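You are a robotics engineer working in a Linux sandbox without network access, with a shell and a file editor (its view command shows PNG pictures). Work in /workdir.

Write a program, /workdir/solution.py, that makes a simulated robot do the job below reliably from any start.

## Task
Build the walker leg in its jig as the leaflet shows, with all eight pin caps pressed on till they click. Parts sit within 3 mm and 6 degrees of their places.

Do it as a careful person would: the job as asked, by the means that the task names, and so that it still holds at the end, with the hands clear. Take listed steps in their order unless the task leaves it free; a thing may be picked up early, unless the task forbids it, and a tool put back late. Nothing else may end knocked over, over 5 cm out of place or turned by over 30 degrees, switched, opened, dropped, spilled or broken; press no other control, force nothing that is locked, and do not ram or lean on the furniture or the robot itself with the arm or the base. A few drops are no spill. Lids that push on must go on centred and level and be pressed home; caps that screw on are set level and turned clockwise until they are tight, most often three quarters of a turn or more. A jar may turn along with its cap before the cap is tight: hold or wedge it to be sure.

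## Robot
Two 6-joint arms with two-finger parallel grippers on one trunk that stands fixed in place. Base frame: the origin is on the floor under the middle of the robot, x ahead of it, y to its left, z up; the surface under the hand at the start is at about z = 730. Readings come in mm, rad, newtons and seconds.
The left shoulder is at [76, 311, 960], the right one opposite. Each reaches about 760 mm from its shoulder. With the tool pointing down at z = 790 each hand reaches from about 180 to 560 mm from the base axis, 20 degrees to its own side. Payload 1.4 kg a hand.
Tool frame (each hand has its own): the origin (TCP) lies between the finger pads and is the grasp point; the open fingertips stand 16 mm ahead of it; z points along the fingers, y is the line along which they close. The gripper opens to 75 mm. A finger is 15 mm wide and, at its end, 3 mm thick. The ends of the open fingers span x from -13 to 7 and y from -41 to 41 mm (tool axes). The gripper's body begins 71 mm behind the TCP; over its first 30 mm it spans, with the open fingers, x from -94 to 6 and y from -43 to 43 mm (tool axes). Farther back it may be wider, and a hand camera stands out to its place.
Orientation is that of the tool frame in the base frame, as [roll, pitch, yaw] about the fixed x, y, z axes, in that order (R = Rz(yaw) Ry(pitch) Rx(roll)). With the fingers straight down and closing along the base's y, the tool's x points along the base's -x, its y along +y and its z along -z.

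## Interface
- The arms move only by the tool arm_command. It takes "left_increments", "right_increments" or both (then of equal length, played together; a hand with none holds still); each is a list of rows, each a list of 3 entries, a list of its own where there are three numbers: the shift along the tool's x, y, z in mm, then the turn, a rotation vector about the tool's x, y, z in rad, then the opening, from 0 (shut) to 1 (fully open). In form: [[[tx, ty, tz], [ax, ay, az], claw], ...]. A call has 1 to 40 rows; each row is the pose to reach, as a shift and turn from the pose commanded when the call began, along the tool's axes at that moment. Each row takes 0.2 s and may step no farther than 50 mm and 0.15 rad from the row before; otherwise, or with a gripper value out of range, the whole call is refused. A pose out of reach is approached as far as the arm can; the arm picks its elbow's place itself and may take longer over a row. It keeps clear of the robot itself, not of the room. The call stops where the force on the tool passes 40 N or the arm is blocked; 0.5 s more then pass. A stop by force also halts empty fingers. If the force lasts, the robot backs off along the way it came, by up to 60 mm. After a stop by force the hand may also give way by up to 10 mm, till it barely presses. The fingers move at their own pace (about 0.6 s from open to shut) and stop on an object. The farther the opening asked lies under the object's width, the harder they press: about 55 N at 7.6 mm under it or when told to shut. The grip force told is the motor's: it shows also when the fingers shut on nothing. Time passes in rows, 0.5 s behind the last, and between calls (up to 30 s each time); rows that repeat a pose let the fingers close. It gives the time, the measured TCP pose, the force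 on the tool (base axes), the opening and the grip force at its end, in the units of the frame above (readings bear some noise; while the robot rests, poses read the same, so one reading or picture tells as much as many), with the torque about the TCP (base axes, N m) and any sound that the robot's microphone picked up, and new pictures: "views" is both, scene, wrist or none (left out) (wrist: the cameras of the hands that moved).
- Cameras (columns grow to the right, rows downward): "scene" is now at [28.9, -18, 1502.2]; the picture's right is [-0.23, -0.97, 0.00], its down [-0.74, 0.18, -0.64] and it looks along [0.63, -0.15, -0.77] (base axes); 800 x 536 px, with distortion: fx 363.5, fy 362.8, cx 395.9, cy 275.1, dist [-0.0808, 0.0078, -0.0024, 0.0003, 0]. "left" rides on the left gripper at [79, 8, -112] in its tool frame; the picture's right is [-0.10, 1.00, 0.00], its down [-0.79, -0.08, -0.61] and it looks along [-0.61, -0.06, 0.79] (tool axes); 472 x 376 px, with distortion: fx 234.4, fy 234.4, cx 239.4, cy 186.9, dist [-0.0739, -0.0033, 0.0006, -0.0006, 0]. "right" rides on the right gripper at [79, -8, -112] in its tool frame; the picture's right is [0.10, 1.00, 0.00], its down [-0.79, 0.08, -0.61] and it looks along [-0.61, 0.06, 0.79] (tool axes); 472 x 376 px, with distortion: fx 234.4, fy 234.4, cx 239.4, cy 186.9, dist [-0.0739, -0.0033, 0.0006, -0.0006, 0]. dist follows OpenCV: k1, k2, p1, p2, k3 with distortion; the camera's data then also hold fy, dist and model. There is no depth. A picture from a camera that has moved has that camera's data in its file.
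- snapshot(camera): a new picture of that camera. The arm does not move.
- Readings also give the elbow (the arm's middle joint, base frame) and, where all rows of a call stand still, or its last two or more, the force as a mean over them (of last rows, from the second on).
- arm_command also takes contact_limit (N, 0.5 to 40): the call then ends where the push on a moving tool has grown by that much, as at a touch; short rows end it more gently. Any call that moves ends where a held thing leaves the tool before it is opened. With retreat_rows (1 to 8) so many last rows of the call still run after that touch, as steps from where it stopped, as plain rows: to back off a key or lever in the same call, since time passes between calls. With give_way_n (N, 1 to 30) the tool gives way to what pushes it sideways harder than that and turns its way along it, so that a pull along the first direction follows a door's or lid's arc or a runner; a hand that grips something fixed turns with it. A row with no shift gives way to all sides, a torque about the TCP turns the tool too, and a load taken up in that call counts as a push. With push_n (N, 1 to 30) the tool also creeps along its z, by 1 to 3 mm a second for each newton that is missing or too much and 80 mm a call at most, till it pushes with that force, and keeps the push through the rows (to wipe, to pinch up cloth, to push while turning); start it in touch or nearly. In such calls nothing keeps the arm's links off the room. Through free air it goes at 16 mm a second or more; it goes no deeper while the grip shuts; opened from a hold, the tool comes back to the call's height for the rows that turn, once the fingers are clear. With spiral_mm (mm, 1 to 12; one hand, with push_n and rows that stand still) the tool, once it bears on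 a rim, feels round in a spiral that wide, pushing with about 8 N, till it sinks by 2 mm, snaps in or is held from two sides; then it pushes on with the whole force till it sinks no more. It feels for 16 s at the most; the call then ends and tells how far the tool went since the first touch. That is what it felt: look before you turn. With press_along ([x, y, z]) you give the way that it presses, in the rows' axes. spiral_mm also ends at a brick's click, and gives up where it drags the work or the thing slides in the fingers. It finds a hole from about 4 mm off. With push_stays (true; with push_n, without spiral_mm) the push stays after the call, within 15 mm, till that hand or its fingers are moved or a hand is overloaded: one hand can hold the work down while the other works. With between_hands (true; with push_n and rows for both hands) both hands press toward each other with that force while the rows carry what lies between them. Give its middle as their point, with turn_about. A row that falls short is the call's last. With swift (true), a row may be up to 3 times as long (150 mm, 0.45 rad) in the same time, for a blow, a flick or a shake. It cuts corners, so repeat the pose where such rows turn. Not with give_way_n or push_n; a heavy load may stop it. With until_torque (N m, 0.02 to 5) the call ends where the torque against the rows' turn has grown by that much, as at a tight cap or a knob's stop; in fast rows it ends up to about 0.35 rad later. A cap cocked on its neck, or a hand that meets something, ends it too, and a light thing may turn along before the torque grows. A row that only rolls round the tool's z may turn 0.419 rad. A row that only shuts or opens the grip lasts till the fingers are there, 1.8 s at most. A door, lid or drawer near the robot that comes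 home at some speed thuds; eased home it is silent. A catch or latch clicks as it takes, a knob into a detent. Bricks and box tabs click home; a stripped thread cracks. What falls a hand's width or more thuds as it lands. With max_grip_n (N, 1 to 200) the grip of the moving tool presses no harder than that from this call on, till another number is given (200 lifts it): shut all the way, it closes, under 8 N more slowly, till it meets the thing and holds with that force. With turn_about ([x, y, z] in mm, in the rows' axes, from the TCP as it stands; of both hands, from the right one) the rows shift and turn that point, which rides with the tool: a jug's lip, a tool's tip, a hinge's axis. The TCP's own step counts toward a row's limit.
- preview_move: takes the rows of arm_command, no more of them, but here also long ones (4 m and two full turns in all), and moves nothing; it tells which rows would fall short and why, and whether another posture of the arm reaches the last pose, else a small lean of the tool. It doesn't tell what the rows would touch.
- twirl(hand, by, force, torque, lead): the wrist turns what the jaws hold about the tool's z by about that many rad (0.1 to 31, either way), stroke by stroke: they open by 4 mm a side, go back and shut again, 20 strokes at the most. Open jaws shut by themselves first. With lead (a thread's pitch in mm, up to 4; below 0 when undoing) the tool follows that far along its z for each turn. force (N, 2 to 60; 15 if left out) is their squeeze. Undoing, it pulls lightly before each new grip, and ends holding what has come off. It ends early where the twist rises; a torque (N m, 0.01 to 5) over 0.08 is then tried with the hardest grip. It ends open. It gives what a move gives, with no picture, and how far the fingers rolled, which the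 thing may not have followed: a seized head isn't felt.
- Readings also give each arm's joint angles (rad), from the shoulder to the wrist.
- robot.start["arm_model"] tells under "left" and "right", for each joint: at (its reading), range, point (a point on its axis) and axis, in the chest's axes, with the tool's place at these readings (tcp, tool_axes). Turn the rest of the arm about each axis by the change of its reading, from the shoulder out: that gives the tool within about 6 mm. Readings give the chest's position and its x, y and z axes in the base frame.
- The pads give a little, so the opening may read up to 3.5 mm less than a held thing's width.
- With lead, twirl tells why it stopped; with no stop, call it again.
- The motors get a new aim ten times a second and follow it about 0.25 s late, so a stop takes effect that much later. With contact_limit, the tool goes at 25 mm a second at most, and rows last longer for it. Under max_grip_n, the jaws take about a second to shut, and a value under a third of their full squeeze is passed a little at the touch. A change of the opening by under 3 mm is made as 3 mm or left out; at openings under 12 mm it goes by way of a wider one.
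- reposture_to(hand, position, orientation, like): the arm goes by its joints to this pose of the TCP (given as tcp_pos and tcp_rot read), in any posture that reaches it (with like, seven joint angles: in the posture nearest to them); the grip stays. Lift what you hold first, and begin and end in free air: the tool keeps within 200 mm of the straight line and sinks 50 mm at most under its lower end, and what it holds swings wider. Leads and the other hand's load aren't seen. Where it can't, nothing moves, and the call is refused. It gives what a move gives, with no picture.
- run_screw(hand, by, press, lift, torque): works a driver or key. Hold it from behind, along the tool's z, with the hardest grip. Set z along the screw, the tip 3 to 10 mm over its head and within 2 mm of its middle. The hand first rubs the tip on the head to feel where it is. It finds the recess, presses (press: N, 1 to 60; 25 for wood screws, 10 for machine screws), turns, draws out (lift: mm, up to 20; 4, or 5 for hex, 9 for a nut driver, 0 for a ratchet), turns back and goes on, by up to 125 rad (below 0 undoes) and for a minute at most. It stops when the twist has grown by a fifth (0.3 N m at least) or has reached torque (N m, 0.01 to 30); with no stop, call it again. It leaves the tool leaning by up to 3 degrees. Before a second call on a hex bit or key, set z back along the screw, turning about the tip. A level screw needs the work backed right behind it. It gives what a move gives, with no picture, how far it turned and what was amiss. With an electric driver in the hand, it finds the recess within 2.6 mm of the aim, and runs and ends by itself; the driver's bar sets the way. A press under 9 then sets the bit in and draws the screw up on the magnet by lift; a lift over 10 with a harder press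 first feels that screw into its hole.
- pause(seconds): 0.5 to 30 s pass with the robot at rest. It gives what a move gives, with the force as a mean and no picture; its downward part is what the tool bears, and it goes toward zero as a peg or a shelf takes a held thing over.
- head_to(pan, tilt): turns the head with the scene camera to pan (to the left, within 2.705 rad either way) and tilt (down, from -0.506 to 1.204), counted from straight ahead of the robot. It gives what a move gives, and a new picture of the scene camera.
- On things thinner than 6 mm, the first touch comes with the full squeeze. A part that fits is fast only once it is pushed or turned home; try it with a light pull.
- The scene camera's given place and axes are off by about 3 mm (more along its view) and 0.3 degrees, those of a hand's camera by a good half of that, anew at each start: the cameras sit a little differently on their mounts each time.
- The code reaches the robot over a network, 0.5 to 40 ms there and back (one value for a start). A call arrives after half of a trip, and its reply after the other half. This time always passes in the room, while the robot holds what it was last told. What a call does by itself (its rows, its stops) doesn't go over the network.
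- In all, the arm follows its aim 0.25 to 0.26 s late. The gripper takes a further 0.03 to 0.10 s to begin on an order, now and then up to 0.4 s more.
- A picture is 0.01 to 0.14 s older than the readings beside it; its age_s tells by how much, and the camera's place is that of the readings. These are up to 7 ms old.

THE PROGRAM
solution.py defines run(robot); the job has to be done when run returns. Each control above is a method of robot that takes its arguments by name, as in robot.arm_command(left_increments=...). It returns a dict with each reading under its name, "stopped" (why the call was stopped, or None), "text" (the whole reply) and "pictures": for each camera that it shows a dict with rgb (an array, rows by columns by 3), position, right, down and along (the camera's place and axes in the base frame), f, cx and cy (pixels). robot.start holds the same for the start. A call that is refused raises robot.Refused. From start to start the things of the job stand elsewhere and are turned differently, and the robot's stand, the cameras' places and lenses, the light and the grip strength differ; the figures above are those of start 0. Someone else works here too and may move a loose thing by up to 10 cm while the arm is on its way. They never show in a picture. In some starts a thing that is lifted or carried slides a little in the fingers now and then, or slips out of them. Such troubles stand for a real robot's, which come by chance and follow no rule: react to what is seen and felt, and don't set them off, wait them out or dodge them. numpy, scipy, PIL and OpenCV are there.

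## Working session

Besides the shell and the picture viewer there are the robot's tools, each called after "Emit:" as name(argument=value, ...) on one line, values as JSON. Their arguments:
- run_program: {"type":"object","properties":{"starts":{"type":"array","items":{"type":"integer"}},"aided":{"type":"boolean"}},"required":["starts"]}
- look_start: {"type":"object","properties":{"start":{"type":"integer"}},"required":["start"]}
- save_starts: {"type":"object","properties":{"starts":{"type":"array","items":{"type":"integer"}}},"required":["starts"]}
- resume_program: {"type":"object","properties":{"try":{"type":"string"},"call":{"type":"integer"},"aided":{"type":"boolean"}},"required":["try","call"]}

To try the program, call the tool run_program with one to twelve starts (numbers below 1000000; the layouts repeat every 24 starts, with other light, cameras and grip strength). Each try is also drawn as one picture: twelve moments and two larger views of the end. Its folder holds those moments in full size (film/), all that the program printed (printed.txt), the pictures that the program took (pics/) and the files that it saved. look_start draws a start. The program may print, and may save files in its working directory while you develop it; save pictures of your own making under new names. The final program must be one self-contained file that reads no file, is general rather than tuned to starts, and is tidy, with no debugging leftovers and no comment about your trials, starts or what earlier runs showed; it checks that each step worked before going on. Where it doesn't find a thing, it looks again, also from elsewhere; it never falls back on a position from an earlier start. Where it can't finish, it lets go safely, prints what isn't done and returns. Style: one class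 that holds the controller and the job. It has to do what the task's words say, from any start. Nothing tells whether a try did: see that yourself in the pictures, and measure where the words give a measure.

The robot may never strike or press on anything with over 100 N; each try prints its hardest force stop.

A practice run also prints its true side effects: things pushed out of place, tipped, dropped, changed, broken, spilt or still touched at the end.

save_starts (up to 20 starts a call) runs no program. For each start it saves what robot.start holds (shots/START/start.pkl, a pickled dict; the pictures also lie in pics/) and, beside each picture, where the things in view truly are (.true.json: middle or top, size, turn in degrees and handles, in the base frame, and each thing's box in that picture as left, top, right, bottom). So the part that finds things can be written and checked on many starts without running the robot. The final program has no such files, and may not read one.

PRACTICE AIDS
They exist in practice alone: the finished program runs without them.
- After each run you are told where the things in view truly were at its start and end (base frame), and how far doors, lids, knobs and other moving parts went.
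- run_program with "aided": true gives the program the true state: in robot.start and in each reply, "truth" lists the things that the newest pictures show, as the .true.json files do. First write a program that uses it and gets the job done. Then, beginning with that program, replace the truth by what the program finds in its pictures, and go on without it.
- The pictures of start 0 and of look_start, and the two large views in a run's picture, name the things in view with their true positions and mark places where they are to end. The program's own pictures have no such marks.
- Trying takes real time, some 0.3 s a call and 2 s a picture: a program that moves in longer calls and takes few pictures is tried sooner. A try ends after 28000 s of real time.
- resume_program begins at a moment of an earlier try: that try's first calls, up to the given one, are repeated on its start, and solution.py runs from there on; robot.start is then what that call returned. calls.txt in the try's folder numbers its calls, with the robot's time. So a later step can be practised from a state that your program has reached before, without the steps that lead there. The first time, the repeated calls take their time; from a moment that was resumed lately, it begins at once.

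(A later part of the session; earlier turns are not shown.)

Emit:
run_program(starts=[772716,142525,368174,543471,544792,101201,339522,177307,720356,747357,628294,448415])

```text
start 772716: the program ran to its end; ended at 1077 s after 555 calls; force stops 0; side effects: none; picture: runs/052_start772716/film.png
truly, at the start (base frame, mm): leg jig middle [442.0, 8.0, 751.0], turned -90.0 degrees; hip block middle [452.0, 240.0, 758.0], turned 140.0 degrees; knee block middle [615.0, 300.0, 758.0], turned 23.0 degrees; foot block middle [619.0, 112.0, 758.0], turned -70.0 degrees; foot sole middle [578.0, -51.0, 750.0], turned 97.0 degrees; thigh link middle [387.0, 338.0, 746.0], turned 131.0 degrees; thigh link middle [336.0, 76.0, 746.0], turned 128.0 degrees; shin link middle [303.0, 319.0, 737.0], turned -86.0 degrees; shin link middle [538.0, -327.0, 746.0], turned 79.0 degrees; pin cap middle [537.0, -139.0, 748.0], turned 26.0 degrees; pin cap middle [488.0, -287.0, 748.0], turned -74.0 degrees; pin cap middle [472.0, -348.0, 736.0], turned -80.0 degrees; pin cap middle [324.0, -43.0, 748.0], turned 178.0 degrees; pin cap middle [344.0, -335.0, 748.0], turned -111.0 degrees; pin cap middle [585.0, -308.0, 748.0], turned -128.0 degrees; pin cap middle [472.0, -251.0, 748.0], turned 53.0 degrees
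truly, at the end (base frame, mm): leg jig middle [442.0, 8.0, 751.0], turned -90.0 degrees; hip block middle [431.0, 110.0, 771.0], turned -90.0 degrees; knee block middle [457.0, 12.0, 771.0], turned -90.0 degrees; foot block middle [443.0, -98.0, 771.0], turned -90.0 degrees; foot sole middle [444.0, -118.0, 763.0], turned -90.0 degrees; thigh link middle [461.0, 62.0, 775.0], turned 110.0 degrees; thigh link middle [427.0, 62.0, 775.0], turned 110.0 degrees; shin link middle [427.0, -46.0, 775.0], turned 73.0 degrees; shin link middle [460.0, -46.0, 775.0], turned -107.0 degrees; pin cap middle [474.0, 27.0, 785.0], turned 41.0 degrees; pin cap middle [448.0, -89.0, 785.0], turned -159.0 degrees; pin cap middle [474.0, -3.0, 785.0], turned 160.0 degrees; pin cap middle [414.0, -89.0, 785.0], turned 102.0 degrees; pin cap middle [440.0, 27.0, 785.0], turned 39.0 degrees; pin cap middle [448.0, 97.0, 785.0], turned -94.0 degrees; pin cap middle [440.0, -3.0, 785.0], turned -19.0 degrees
Setback: the cap did not go in.
The leg is built and all eight caps clicked.

start 142525: the program ran to its end; ended at 871 s after 507 calls; force stops 0; side effects: none; picture: runs/052_start142525/film.png
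truly, at the start (base frame, mm): leg jig middle [442.0, 8.0, 751.0], turned -90.0 degrees; hip block middle [615.0, 382.0, 752.0], turned 94.0 degrees; knee block middle [630.0, 115.0, 758.0], turned -135.0 degrees; foot block middle [326.0, 96.0, 758.0], turned 15.0 degrees; foot sole middle [613.0, -47.0, 750.0], turned 78.0 degrees; thigh link middle [365.0, 299.0, 746.0], turned 53.0 degrees; thigh link middle [509.0, 208.0, 746.0], turned 148.0 degrees; shin link middle [489.0, 359.0, 746.0], turned -21.0 degrees; shin link middle [558.0, -191.0, 746.0], turned 4.0 degrees; pin cap middle [321.0, -323.0, 748.0], turned 173.0 degrees; pin cap middle [451.0, -300.0, 748.0], turned 26.0 degrees; pin cap middle [534.0, -306.0, 748.0], turned 142.0 degrees; pin cap middle [601.0, -154.0, 748.0], turned 34.0 degrees; pin cap middle [489.0, -318.0, 748.0], turned -62.0 degrees; pin cap middle [366.0, -246.0, 748.0], turned 166.0 degrees; pin cap middle [364.0, -285.0, 748.0], turned -69.0 degrees
truly, at the end (base frame, mm): leg jig middle [442.0, 8.0, 751.0], turned -90.0 degrees; hip block middle [431.0, 110.0, 771.0], turned -90.0 degrees; knee block middle [457.0, 12.0, 771.0], turned -90.0 degrees; foot block middle [443.0, -98.0, 771.0], turned -90.0 degrees; foot sole middle [444.0, -118.0, 763.0], turned -90.0 degrees; thigh link middle [461.0, 62.0, 775.0], turned -70.0 degrees; thigh link middle [427.0, 62.0, 775.0], turned 110.0 degrees; shin link middle [461.0, -46.0, 775.0], turned 73.0 degrees; shin link middle [427.0, -46.0, 775.0], turned 73.0 degrees; pin cap middle [440.0, 27.0, 785.0], turned -139.0 degrees; pin cap middle [474.0, 27.0, 785.0], turned -154.0 degrees; pin cap middle [414.0, -89.0, 785.0], turned -146.0 degrees; pin cap middle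 [414.0, 97.0, 785.0], turned 42.0 degrees; pin cap middle [440.0, -3.0, 785.0], turned -23.0 degrees; pin cap middle [474.0, -3.0, 785.0], turned -27.0 degrees; pin cap middle [448.0, 97.0, 785.0], turned 77.0 degrees
Setback: the cap did not go in.
Setback: the cap did not go in.
Setback: the cap did not go in.
The leg is built and all eight caps clicked.

start 368174: the program ran to its end; ended at 886 s after 512 calls; force stops 0; side effects: none; picture: runs/052_start368174/film.png
truly, at the start (base frame, mm): leg jig middle [349.0, -21.0, 751.0], turned 89.0 degrees; hip block middle [395.0, 277.0, 758.0], turned 123.0 degrees; knee block middle [474.0, -45.0, 758.0], turned -155.0 degrees; foot block middle [479.0, 60.0, 758.0], turned -9.0 degrees; foot sole middle [549.0, -337.0, 750.0], turned -13.0 degrees; thigh link middle [445.0, 205.0, 746.0], turned 0.0 degrees; thigh link middle [548.0, 325.0, 741.0], turned 154.0 degrees; shin link middle [273.0, 220.0, 746.0], turned -112.0 degrees; shin link middle [604.0, -46.0, 734.0], turned 96.0 degrees; pin cap middle [492.0, -333.0, 748.0], turned -3.0 degrees; pin cap middle [441.0, -237.0, 748.0], turned 46.0 degrees; pin cap middle [600.0, -176.0, 736.0], turned -168.0 degrees; pin cap middle [532.0, -255.0, 748.0], turned -178.0 degrees; pin cap middle [603.0, -241.0, 736.0], turned -172.0 degrees; pin cap middle [417.0, -205.0, 748.0], turned 110.0 degrees; pin cap middle [425.0, -282.0, 748.0], turned 35.0 degrees
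truly, at the end (base frame, mm): leg jig middle [349.0, -21.0, 751.0], turned 89.0 degrees; hip block middle [358.0, -124.0, 771.0], turned 89.0 degrees; knee block middle [334.0, -25.0, 771.0], turned 90.0 degrees; foot block middle [349.0, 85.0, 771.0], turned 89.0 degrees; foot sole middle [349.0, 105.0, 763.0], turned 89.0 degrees; thigh link middle [329.0, -74.0, 775.0], turned -71.0 degrees; thigh link middle [363.0, -75.0, 775.0], turned 109.0 degrees; shin link middle [365.0, 32.0, 775.0], turned 72.0 degrees; shin link middle [331.0, 33.0, 775.0], turned -108.0 degrees; pin cap middle [317.0, -40.0, 785.0], turned 76.0 degrees; pin cap middle [378.0, 75.0, 785.0], turned -177.0 degrees; pin cap middle [351.0, -40.0, 785.0], turned 147.0 degrees; pin cap middle [341.0, -110.0, 785.0], turned -164.0 degrees; pin cap middle [375.0, -111.0, 785.0], turned 110.0 degrees; pin cap middle [351.0, -10.0, 785.0], turned -161.0 degrees; pin cap middle [317.0, -10.0, 785.0], turned 124.0 degrees
Setback: the fingers met something beside the shin.
Setback: the fingers met something beside the shin.
Setback: there is no way to take the shin.
The leg is built and all eight caps clicked.

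start 543471: the program ran to its end; ended at 785 s after 466 calls; force stops 0; side effects: none; picture: runs/052_start543471/film.png
truly, at the start (base frame, mm): leg jig middle [331.0, -13.0, 751.0], turned 91.0 degrees; hip block middle [328.0, 319.0, 756.0], turned 137.0 degrees; knee block middle [511.0, 173.0, 758.0], turned 70.0 degrees; foot block middle [484.0, 69.0, 758.0], turned -86.0 degrees; foot sole middle [534.0, -238.0, 750.0], turned -91.0 degrees; thigh link middle [463.0, 303.0, 746.0], turned 3.0 degrees; thigh link middle [323.0, 190.0, 746.0], turned -126.0 degrees; shin link middle [223.0, 157.0, 746.0], turned 122.0 degrees; shin link middle [432.0, -87.0, 746.0], turned 102.0 degrees; pin cap middle [509.0, -134.0, 748.0], turned 137.0 degrees; pin cap middle [386.0, -262.0, 748.0], turned -130.0 degrees; pin cap middle [400.0, -378.0, 748.0], turned -80.0 degrees; pin cap middle [233.0, -301.0, 748.0], turned -24.0 degrees; pin cap middle [229.0, -59.0, 748.0], turned -114.0 degrees; pin cap middle [262.0, -211.0, 748.0], turned -56.0 degrees; pin cap middle [365.0, -327.0, 748.0], turned -112.0 degrees
truly, at the end (base frame, mm): leg jig middle [331.0, -13.0, 751.0], turned 91.0 degrees; hip block middle [343.0, -115.0, 771.0], turned 91.0 degrees; knee block middle [316.0, -17.0, 771.0], turned -90.0 degrees; foot block middle [328.0, 93.0, 771.0], turned 91.0 degrees; foot sole middle [327.0, 113.0, 763.0], turned 91.0 degrees; thigh link middle [312.0, -67.0, 775.0], turned -69.0 degrees; thigh link middle [346.0, -67.0, 775.0], turned -69.0 degrees; shin link middle [345.0, 41.0, 775.0], turned -106.0 degrees; shin link middle [311.0, 41.0, 775.0], turned 74.0 degrees; pin cap middle [360.0, -101.0, 785.0], turned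 121.0 degrees; pin cap middle [333.0, -32.0, 785.0], turned -162.0 degrees; pin cap middle [326.0, -102.0, 785.0], turned -2.0 degrees; pin cap middle [299.0, -2.0, 785.0], turned 36.0 degrees; pin cap middle [358.0, 84.0, 785.0], turned -99.0 degrees; pin cap middle [333.0, -2.0, 785.0], turned -112.0 degrees; pin cap middle [299.0, -32.0, 785.0], turned -122.0 degrees
Setback: stopped in row 4 (left hand): the held thing left the tool; the commanded pose is now the measured one.
Setback: the sole did not go in.
The leg is built and all eight caps clicked.

start 544792: the program ran to its end; ended at 903 s after 515 calls; force stops 0; side effects: none; picture: runs/052_start544792/film.png
truly, at the start (base frame, mm): leg jig middle [392.0, 8.0, 751.0], turned -90.0 degrees; hip block middle [524.0, 265.0, 758.0], turned -117.0 degrees; knee block middle [537.0, 383.0, 753.0], turned 131.0 degrees; foot block middle [523.0, 71.0, 758.0], turned -55.0 degrees; foot sole middle [510.0, -96.0, 750.0], turned -122.0 degrees; thigh link middle [257.0, 122.0, 734.0], turned -98.0 degrees; thigh link middle [342.0, 236.0, 746.0], turned 43.0 degrees; shin link middle [349.0, 361.0, 746.0], turned 125.0 degrees; shin link middle [493.0, -208.0, 746.0], turned -63.0 degrees; pin cap middle [299.0, -3.0, 748.0], turned -128.0 degrees; pin cap middle [320.0, -338.0, 748.0], turned -49.0 degrees; pin cap middle [300.0, -74.0, 748.0], turned 168.0 degrees; pin cap middle [261.0, -31.0, 736.0], turned 16.0 degrees; pin cap middle [300.0, -176.0, 748.0], turned 58.0 degrees; pin cap middle [410.0, -358.0, 736.0], turned 43.0 degrees; pin cap middle [463.0, -317.0, 748.0], turned -36.0 degrees
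truly, at the end (base frame, mm): leg jig middle [392.0, 8.0, 751.0], turned -90.0 degrees; hip block middle [382.0, 111.0, 771.0], turned -90.0 degrees; knee block middle [407.0, 13.0, 771.0], turned 90.0 degrees; foot block middle [394.0, -98.0, 771.0], turned -90.0 degrees; foot sole middle [394.0, -118.0, 763.0], turned -90.0 degrees; thigh link middle [378.0, 63.0, 775.0], turned -70.0 degrees; thigh link middle [412.0, 62.0, 775.0], turned -70.0 degrees; shin link middle [412.0, -45.0, 775.0], turned -107.0 degrees; shin link middle [378.0, -46.0, 775.0], turned 73.0 degrees; pin cap middle [399.0, 98.0, 785.0], turned 161.0 degrees; pin cap middle [390.0, -2.0, 785.0], turned -118.0 degrees; pin cap middle [365.0, 97.0, 785.0], turned 21.0 degrees; pin cap middle [424.0, -2.0, 785.0], turned -13.0 degrees; pin cap middle [424.0, 28.0, 785.0], turned -59.0 degrees; pin cap middle [365.0, -89.0, 785.0], turned 86.0 degrees; pin cap middle [399.0, -89.0, 785.0], turned 120.0 degrees
Setback: the arm did not get there.
Setback: the fingers met something beside the thigh.
Setback: the cap did not go in.
Setback: the cap did not go in.
The leg is built and all eight caps clicked.

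start 101201: the program ran to its end; ended at 861 s after 480 calls; force stops 0; side effects: none; picture: runs/052_start101201/film.png
truly, at the start (base frame, mm): leg jig middle [442.0, 58.0, 751.0], turned -90.0 degrees; hip block middle [619.0, 428.0, 753.0], turned 87.0 degrees; knee block middle [479.0, 327.0, 758.0], turned -100.0 degrees; foot block middle [584.0, 169.0, 758.0], turned -86.0 degrees; foot sole middle [624.0, 90.0, 750.0], turned -19.0 degrees; thigh link middle [314.0, 42.0, 744.0], turned -55.0 degrees; thigh link middle [358.0, 398.0, 746.0], turned 62.0 degrees; shin link middle [391.0, 244.0, 746.0], turned -17.0 degrees; shin link middle [616.0, -166.0, 746.0], turned -115.0 degrees; pin cap middle [586.0, -268.0, 748.0], turned 151.0 degrees; pin cap middle [655.0, -46.0, 736.0], turned -111.0 degrees; pin cap middle [533.0, -93.0, 748.0], turned -143.0 degrees; pin cap middle [479.0, -133.0, 748.0], turned -66.0 degrees; pin cap middle [555.0, -23.0, 748.0], turned 153.0 degrees; pin cap middle [549.0, 36.0, 748.0], turned -178.0 degrees; pin cap middle [311.0, -205.0, 736.0], turned 52.0 degrees
truly, at the end (base frame, mm): leg jig middle [442.0, 58.0, 751.0], turned -90.0 degrees; hip block middle [431.0, 160.0, 771.0], turned -90.0 degrees; knee block middle [457.0, 62.0, 771.0], turned 90.0 degrees; foot block middle [444.0, -48.0, 771.0], turned -90.0 degrees; foot sole middle [444.0, -68.0, 763.0], turned -90.0 degrees; thigh link middle [461.0, 112.0, 775.0], turned -70.0 degrees; thigh link middle [427.0, 112.0, 775.0], turned -69.0 degrees; shin link middle [427.0, 4.0, 775.0], turned 73.0 degrees; shin link middle [461.0, 4.0, 775.0], turned -107.0 degrees; pin cap middle [414.0, -39.0, 785.0], turned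 -44.0 degrees; pin cap middle [414.0, 147.0, 785.0], turned -52.0 degrees; pin cap middle [474.0, 47.0, 785.0], turned -79.0 degrees; pin cap middle [448.0, -39.0, 785.0], turned 130.0 degrees; pin cap middle [448.0, 147.0, 785.0], turned -113.0 degrees; pin cap middle [474.0, 77.0, 785.0], turned -87.0 degrees; pin cap middle [440.0, 77.0, 785.0], turned -142.0 degrees
Setback: the cap did not go in.
The leg is built and all eight caps clicked.

start 339522: the program ran to its end; ended at 811 s after 471 calls; force stops 0; side effects: none; picture: runs/052_start339522/film.png
truly, at the start (base frame, mm): leg jig middle [442.0, -42.0, 751.0], turned -90.0 degrees; hip block middle [474.0, 320.0, 756.0], turned 156.0 degrees; knee block middle [569.0, 294.0, 758.0], turned 77.0 degrees; foot block middle [614.0, 75.0, 758.0], turned -19.0 degrees; foot sole middle [638.0, -56.0, 750.0], turned 148.0 degrees; thigh link middle [346.0, 25.0, 746.0], turned -101.0 degrees; thigh link middle [341.0, 225.0, 746.0], turned -171.0 degrees; shin link middle [433.0, 203.0, 746.0], turned -85.0 degrees; shin link middle [602.0, -353.0, 746.0], turned -5.0 degrees; pin cap middle [506.0, -300.0, 748.0], turned -35.0 degrees; pin cap middle [335.0, -361.0, 748.0], turned 117.0 degrees; pin cap middle [321.0, -231.0, 748.0], turned 175.0 degrees; pin cap middle [412.0, -361.0, 748.0], turned 152.0 degrees; pin cap middle [359.0, -282.0, 748.0], turned 167.0 degrees; pin cap middle [573.0, -135.0, 748.0], turned 107.0 degrees; pin cap middle [488.0, -229.0, 748.0], turned 62.0 degrees
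truly, at the end (base frame, mm): leg jig middle [442.0, -42.0, 751.0], turned -90.0 degrees; hip block middle [432.0, 60.0, 771.0], turned -90.0 degrees; knee block middle [457.0, -38.0, 771.0], turned 90.0 degrees; foot block middle [444.0, -148.0, 771.0], turned -90.0 degrees; foot sole middle [444.0, -168.0, 763.0], turned -90.0 degrees; thigh link middle [428.0, 12.0, 775.0], turned -70.0 degrees; thigh link middle [461.0, 12.0, 775.0], turned 110.0 degrees; shin link middle [427.0, -95.0, 775.0], turned -107.0 degrees; shin link middle [461.0, -95.0, 775.0], turned 73.0 degrees; pin cap middle [448.0, -139.0, 785.0], turned -4.0 degrees; pin cap middle [474.0, -23.0, 785.0], turned -33.0 degrees; pin cap middle [474.0, -53.0, 785.0], turned -171.0 degrees; pin cap middle [415.0, 47.0, 785.0], turned 60.0 degrees; pin cap middle [440.0, -23.0, 785.0], turned -59.0 degrees; pin cap middle [449.0, 47.0, 785.0], turned 114.0 degrees; pin cap middle [440.0, -53.0, 785.0], turned 120.0 degrees
Setback: the hip did not go in.
Setback: the thigh did not go in.
The leg is built and all eight caps clicked.

start 177307: the program ran to its end; ended at 924 s after 492 calls; force stops 0; side effects: none; picture: runs/052_start177307/film.png
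truly, at the start (base frame, mm): leg jig middle [442.0, -42.0, 751.0], turned -90.0 degrees; hip block middle [616.0, 305.0, 758.0], turned -19.0 degrees; knee block middle [554.0, -38.0, 758.0], turned -117.0 degrees; foot block middle [653.0, 14.0, 753.0], turned -176.0 degrees; foot sole middle [548.0, 74.0, 750.0], turned 25.0 degrees; thigh link middle [333.0, 225.0, 746.0], turned -176.0 degrees; thigh link middle [464.0, 166.0, 746.0], turned 15.0 degrees; shin link middle [413.0, 304.0, 746.0], turned -75.0 degrees; shin link middle [315.0, -177.0, 744.0], turned 107.0 degrees; pin cap middle [340.0, -51.0, 748.0], turned -16.0 degrees; pin cap middle [316.0, -399.0, 736.0], turned -28.0 degrees; pin cap middle [593.0, -221.0, 748.0], turned -32.0 degrees; pin cap middle [519.0, -243.0, 748.0], turned 91.0 degrees; pin cap middle [331.0, -17.0, 748.0], turned -39.0 degrees; pin cap middle [378.0, -346.0, 748.0], turned 106.0 degrees; green project board middle [480.0, -40.0, 736.0], turned -90.0 degrees
truly, at the end (base frame, mm): leg jig middle [442.0, -42.0, 751.0], turned -90.0 degrees; hip block middle [431.0, 61.0, 771.0], turned -90.0 degrees; knee block middle [457.0, -38.0, 771.0], turned -90.0 degrees; foot block middle [444.0, -149.0, 771.0], turned -90.0 degrees; foot sole middle [444.0, -169.0, 763.0], turned -90.0 degrees; thigh link middle [461.0, 12.0, 775.0], turned 110.0 degrees; thigh link middle [427.0, 12.0, 775.0], turned -70.0 degrees; shin link middle [428.0, -96.0, 775.0], turned -107.0 degrees; shin link middle [461.0, -96.0, 775.0], turned -106.0 degrees; pin cap middle [414.0, 47.0, 785.0], turned -12.0 degrees; pin cap middle [474.0, -53.0, 785.0], turned 4.0 degrees; pin cap middle [414.0, -140.0, 785.0], turned 55.0 degrees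; pin cap middle [474.0, -23.0, 785.0], turned -19.0 degrees; pin cap middle [440.0, -23.0, 785.0], turned 39.0 degrees; pin cap middle [448.0, -140.0, 785.0], turned -68.0 degrees; pin cap middle [448.0, 47.0, 785.0], turned -22.0 degrees
truly, parts that move: brown mailer right front ear turns from 90 (shut) to 0 (open) degrees: -0 at the start, -0 to -0 on the way, -0 at the end
Setback: stopped in row 9 (left hand): the held thing left the tool; the commanded pose is now the measured one.
Setback: the cap did not go in.
Setback: the cap did not go in.
The leg is built and all eight caps clicked.

start 720356: the program ran to its end; ended at 881 s after 521 calls; force stops 0; side effects: none; picture: runs/052_start720356/film.png
truly, at the start (base frame, mm): leg jig middle [492.0, -42.0, 751.0], turned -90.0 degrees; hip block middle [512.0, 178.0, 758.0], turned -17.0 degrees; knee block middle [617.0, 127.0, 758.0], turned -10.0 degrees; foot block middle [713.0, 274.0, 752.0], turned -12.0 degrees; foot sole middle [598.0, -84.0, 750.0], turned 22.0 degrees; thigh link middle [397.0, 225.0, 746.0], turned -28.0 degrees; thigh link middle [529.0, 253.0, 746.0], turned -172.0 degrees; shin link middle [353.0, 110.0, 737.0], turned 84.0 degrees; shin link middle [386.0, -41.0, 746.0], turned 85.0 degrees; pin cap middle [462.0, -386.0, 748.0], turned -179.0 degrees; pin cap middle [472.0, -281.0, 748.0], turned -35.0 degrees; pin cap middle [668.0, -310.0, 748.0], turned -4.0 degrees; pin cap middle [370.0, -406.0, 736.0], turned -29.0 degrees; pin cap middle [626.0, -177.0, 748.0], turned 122.0 degrees; pin cap middle [608.0, -225.0, 748.0], turned 12.0 degrees; pin cap middle [371.0, -192.0, 748.0], turned 125.0 degrees
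truly, at the end (base frame, mm): leg jig middle [492.0, -42.0, 751.0], turned -90.0 degrees; hip block middle [482.0, 61.0, 771.0], turned -90.0 degrees; knee block middle [507.0, -38.0, 771.0], turned -91.0 degrees; foot block middle [494.0, -149.0, 771.0], turned -90.0 degrees; foot sole middle [494.0, -169.0, 763.0], turned -90.0 degrees; thigh link middle [511.0, 12.0, 775.0], turned -70.0 degrees; thigh link middle [478.0, 12.0, 775.0], turned 110.0 degrees; shin link middle [477.0, -96.0, 775.0], turned 73.0 degrees; shin link middle [511.0, -96.0, 775.0], turned 73.0 degrees; pin cap middle [524.0, -53.0, 785.0], turned 164.0 degrees; pin cap middle [464.0, -140.0, 785.0], turned 12.0 degrees; pin cap middle [465.0, 47.0, 785.0], turned 88.0 degrees; pin cap middle [490.0, -23.0, 785.0], turned -180.0 degrees; pin cap middle [499.0, 47.0, 785.0], turned 169.0 degrees; pin cap middle [524.0, -23.0, 785.0], turned 31.0 degrees; pin cap middle [490.0, -53.0, 785.0], turned 49.0 degrees
Setback: the thigh did not go in.
Setback: the cap did not go in.
The leg is built and all eight caps clicked.

start 747357: the program ran to its end; ended at 911 s after 507 calls; force stops 0; side effects: none; picture: runs/052_start747357/film.png
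truly, at the start (base frame, mm): leg jig middle [442.0, 8.0, 751.0], turned -90.0 degrees; hip block middle [605.0, 212.0, 758.0], turned 31.0 degrees; knee block middle [631.0, 344.0, 758.0], turned -68.0 degrees; foot block middle [584.0, 119.0, 758.0], turned -86.0 degrees; foot sole middle [581.0, -132.0, 750.0], turned -152.0 degrees; thigh link middle [417.0, 341.0, 746.0], turned 109.0 degrees; thigh link middle [478.0, 226.0, 746.0], turned -74.0 degrees; shin link middle [308.0, 262.0, 737.0], turned -91.0 degrees; shin link middle [648.0, -76.0, 742.0], turned -101.0 degrees; pin cap middle [542.0, -310.0, 748.0], turned 56.0 degrees; pin cap middle [608.0, -207.0, 748.0], turned -116.0 degrees; pin cap middle [530.0, -75.0, 748.0], turned 48.0 degrees; pin cap middle [444.0, -360.0, 736.0], turned -95.0 degrees; pin cap middle [559.0, -274.0, 748.0], turned 41.0 degrees; pin cap middle [525.0, -17.0, 748.0], turned 141.0 degrees; pin cap middle [578.0, -317.0, 748.0], turned 66.0 degrees
truly, at the end (base frame, mm): leg jig middle [442.0, 8.0, 751.0], turned -90.0 degrees; hip block middle [431.0, 110.0, 771.0], turned -90.0 degrees; knee block middle [457.0, 12.0, 771.0], turned -90.0 degrees; foot block middle [443.0, -98.0, 771.0], turned -90.0 degrees; foot sole middle [444.0, -118.0, 763.0], turned -91.0 degrees; thigh link middle [461.0, 62.0, 775.0], turned -70.0 degrees; thigh link middle [427.0, 62.0, 775.0], turned -70.0 degrees; shin link middle [461.0, -46.0, 775.0], turned 73.0 degrees; shin link middle [427.0, -46.0, 775.0], turned -107.0 degrees; pin cap middle [414.0, 97.0, 785.0], turned 131.0 degrees; pin cap middle [448.0, 97.0, 785.0], turned -82.0 degrees; pin cap middle [440.0, 27.0, 785.0], turned 69.0 degrees; pin cap middle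 [414.0, -89.0, 785.0], turned -173.0 degrees; pin cap middle [474.0, 27.0, 785.0], turned -80.0 degrees; pin cap middle [474.0, -3.0, 785.0], turned 5.0 degrees; pin cap middle [448.0, -89.0, 785.0], turned 53.0 degrees
The leg is built and all eight caps clicked.

start 628294: the program ran to its end; ended at 1498 s after 799 calls; force stops 0; side effects: none; picture: runs/052_start628294/film.png
truly, at the start (base frame, mm): leg jig middle [256.0, -134.0, 751.0], turned 93.0 degrees; hip block middle [500.0, 227.0, 754.0], turned -152.0 degrees; knee block middle [516.0, 60.0, 758.0], turned -62.0 degrees; foot block middle [487.0, -100.0, 758.0], turned 52.0 degrees; foot sole middle [483.0, -340.0, 750.0], turned 5.0 degrees; thigh link middle [279.0, 73.0, 746.0], turned -17.0 degrees; thigh link middle [377.0, -123.0, 746.0], turned 102.0 degrees; shin link middle [407.0, 89.0, 746.0], turned 67.0 degrees; shin link middle [426.0, -465.0, 746.0], turned 174.0 degrees; pin cap middle [354.0, -510.0, 736.0], turned 158.0 degrees; pin cap middle [525.0, -360.0, 748.0], turned -26.0 degrees; pin cap middle [478.0, -223.0, 748.0], turned 59.0 degrees; pin cap middle [576.0, -206.0, 737.0], turned -116.0 degrees; pin cap middle [517.0, -325.0, 748.0], turned 0.0 degrees; pin cap middle [392.0, -365.0, 748.0], turned -121.0 degrees; pin cap middle [486.0, -268.0, 748.0], turned 164.0 degrees
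truly, at the end (base frame, mm): leg jig middle [256.0, -134.0, 751.0], turned 93.0 degrees; hip block middle [273.0, -235.0, 771.0], turned 93.0 degrees; knee block middle [241.0, -138.0, 771.0], turned 93.0 degrees; foot block middle [248.0, -28.0, 771.0], turned 93.0 degrees; foot sole middle [247.0, -8.0, 763.0], turned 93.0 degrees; thigh link middle [240.0, -188.0, 775.0], turned -66.0 degrees; thigh link middle [273.0, -187.0, 775.0], turned 114.0 degrees; shin link middle [233.0, -81.0, 775.0], turned 76.0 degrees; shin link middle [267.0, -79.0, 775.0], turned -104.0 degrees; pin cap middle [255.0, -223.0, 785.0], turned 145.0 degrees; pin cap middle [278.0, -36.0, 785.0], turned -8.0 degrees; pin cap middle [258.0, -152.0, 785.0], turned 36.0 degrees; pin cap middle [223.0, -124.0, 785.0], turned -75.0 degrees; pin cap middle [244.0, -37.0, 785.0], turned 111.0 degrees; pin cap middle [289.0, -221.0, 785.0], turned -29.0 degrees; pin cap middle [257.0, -122.0, 785.0], turned -132.0 degrees
Setback: the thigh is not where it was.
Setback: the cap is not in the fingers as it should be.
Setback: the cap did not go in.
Setback: the cap did not go in.
Setback: the cap did not go in.
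Setback: the cap did not go in.
The leg is built and all eight caps clicked.

start 448415: the program ran to its end; ended at 806 s after 472 calls; force stops 0; side effects: none; picture: runs/052_start448415/film.png
truly, at the start (base frame, mm): leg jig middle [392.0, 8.0, 751.0], turned -90.0 degrees; hip block middle [468.0, 206.0, 758.0], turned 104.0 degrees; knee block middle [599.0, 343.0, 756.0], turned 67.0 degrees; foot block middle [441.0, 303.0, 758.0], turned 180.0 degrees; foot sole middle [272.0, -37.0, 750.0], turned 139.0 degrees; thigh link middle [303.0, 198.0, 746.0], turned 161.0 degrees; thigh link middle [594.0, 4.0, 744.0], turned 112.0 degrees; shin link middle [297.0, 261.0, 746.0], turned 174.0 degrees; shin link middle [549.0, -127.0, 746.0], turned -5.0 degrees; pin cap middle [279.0, -289.0, 748.0], turned 112.0 degrees; pin cap middle [514.0, 43.0, 748.0], turned 177.0 degrees; pin cap middle [578.0, -230.0, 748.0], turned -102.0 degrees; pin cap middle [369.0, -327.0, 748.0], turned -17.0 degrees; pin cap middle [413.0, -251.0, 748.0], turned 58.0 degrees; pin cap middle [463.0, -180.0, 748.0], turned -36.0 degrees; pin cap middle [274.0, -257.0, 748.0], turned -132.0 degrees
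truly, at the end (base frame, mm): leg jig middle [392.0, 8.0, 751.0], turned -90.0 degrees; hip block middle [381.0, 110.0, 771.0], turned -90.0 degrees; knee block middle [407.0, 12.0, 771.0], turned 90.0 degrees; foot block middle [393.0, -99.0, 771.0], turned -90.0 degrees; foot sole middle [394.0, -118.0, 763.0], turned -90.0 degrees; thigh link middle [377.0, 62.0, 775.0], turned 111.0 degrees; thigh link middle [411.0, 62.0, 775.0], turned 110.0 degrees; shin link middle [377.0, -46.0, 775.0], turned 73.0 degrees; shin link middle [411.0, -46.0, 775.0], turned 73.0 degrees; pin cap middle [424.0, 27.0, 785.0], turned -144.0 degrees; pin cap middle [398.0, 97.0, 785.0], turned 166.0 degrees; pin cap middle [390.0, -3.0, 785.0], turned -116.0 degrees; pin cap middle [364.0, -89.0, 785.0], turned 102.0 degrees; pin cap middle [424.0, -3.0, 785.0], turned -169.0 degrees; pin cap middle [390.0, 27.0, 785.0], turned -95.0 degrees; pin cap middle [398.0, -90.0, 785.0], turned -71.0 degrees
Setback: the cap did not go in.
The leg is built and all eight caps clicked.
```

```bash
cd /workdir; cp solution.py final_v4.py; ls runs/052_start628294 runs/052_start628294/film; ls runs/052_start628294/pics | tail -6; python3 -c "
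from PIL import Image; import glob
for f in sorted(glob.glob('/workdir/runs/052_start628294/film/*'))[-3:]: print(f, Image.open(f).size if f.endswith(('png','jpg')) else '')"; tail -12 runs/052_start628294/calls.txt | cut -c1-120
```

```text
runs/052_start628294:
calls.txt
film
film.png
pics
printed.txt
solution.py

runs/052_start628294/film:
00_0s.png
01_47s.png
02_103s.png
03_163s.png
04_234s.png
05_324s.png
06_512s.png
07_708s.png
08_878s.png
09_1048s.png
10_1299s.png
11_1498s.png
843_left.json
843_left.png
846_left.json
846_left.png
856_right.json
856_right.png
/workdir/runs/052_start628294/film/09_1048s.png (640, 400)
/workdir/runs/052_start628294/film/10_1299s.png (640, 400)
/workdir/runs/052_start628294/film/11_1498s.png (640, 400)
788 1472.8 s snapshot
789 1474.2 s arm_command
790 1475.3 s arm_command
791 1478.7 s arm_command
792 1480.0 s arm_command
793 1481.5 s arm_command
794 1482.8 s arm_command
795 1484.6 s arm_command
796 1491.0 s arm_command
797 1494.3 s arm_command
798 1494.4 s snapshot
799 1498.2 s arm_command
```

View /workdir/runs/052_start628294/film.png

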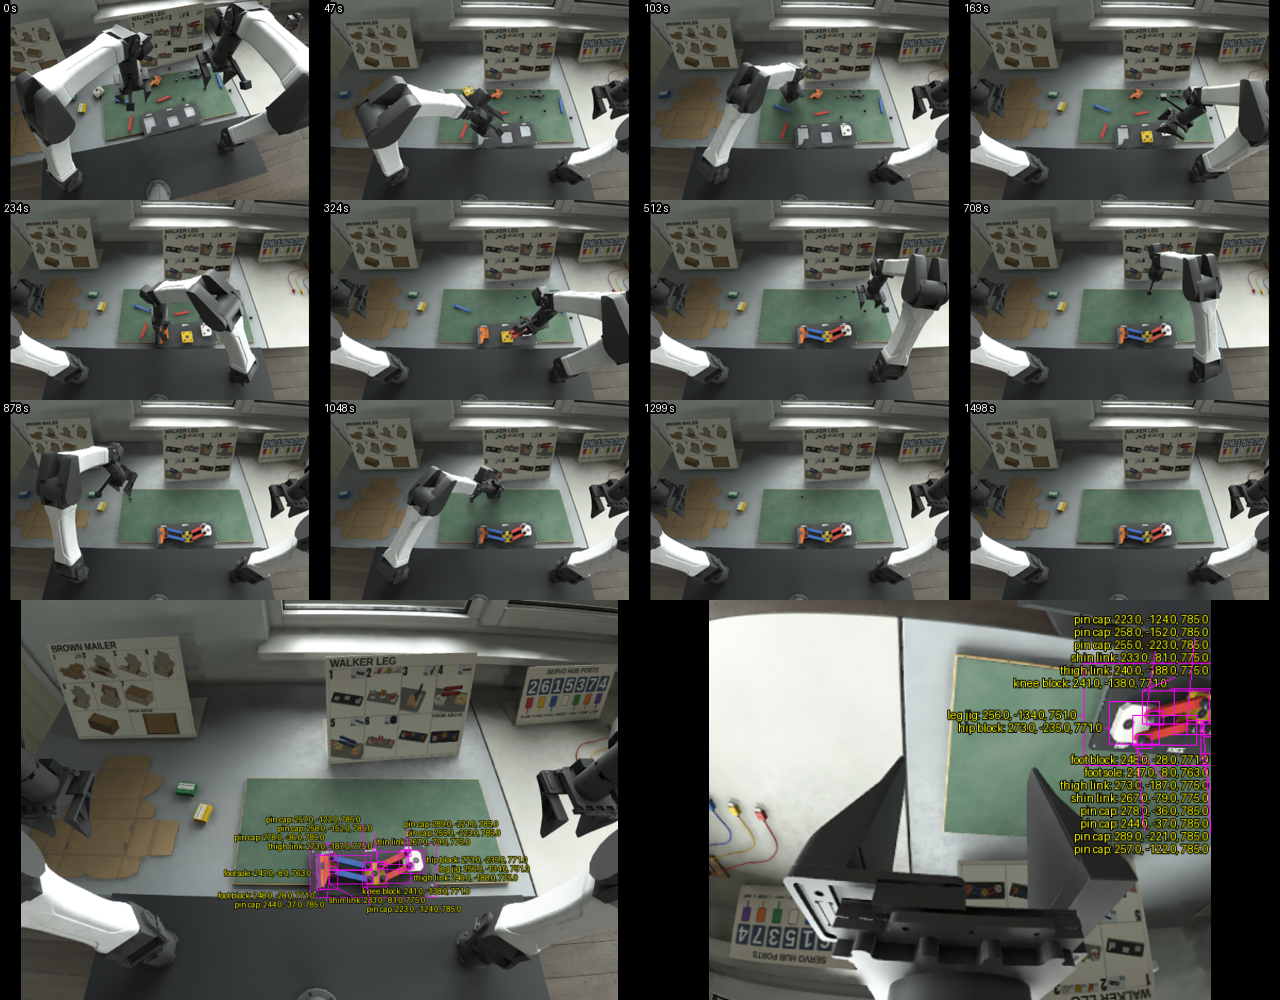

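```bash
cd /workdir && python3 - <<'E'
import glob,cv2,numpy as np
ims=[]
for d in sorted(glob.glob('runs/052_*')):
    f=sorted(glob.glob(d+'/pics/*.png'),key=lambda s:int(s.split('/')[-1].split('_')[0]))[-1]
    im=cv2.imread(f); im=cv2.resize(im[:250,60:420],None,fx=1.4,fy=1.4,interpolation=cv2.INTER_CUBIC)
    cv2.putText(im,d[14:],(4,18),0,.6,(0,255,255),2); ims.append(im)
cv2.imwrite('/tmp/m.png',np.vstack([np.hstack(ims[i:i+3]) for i in range(0,12,3)]))
E
```

```text
(no output)
```

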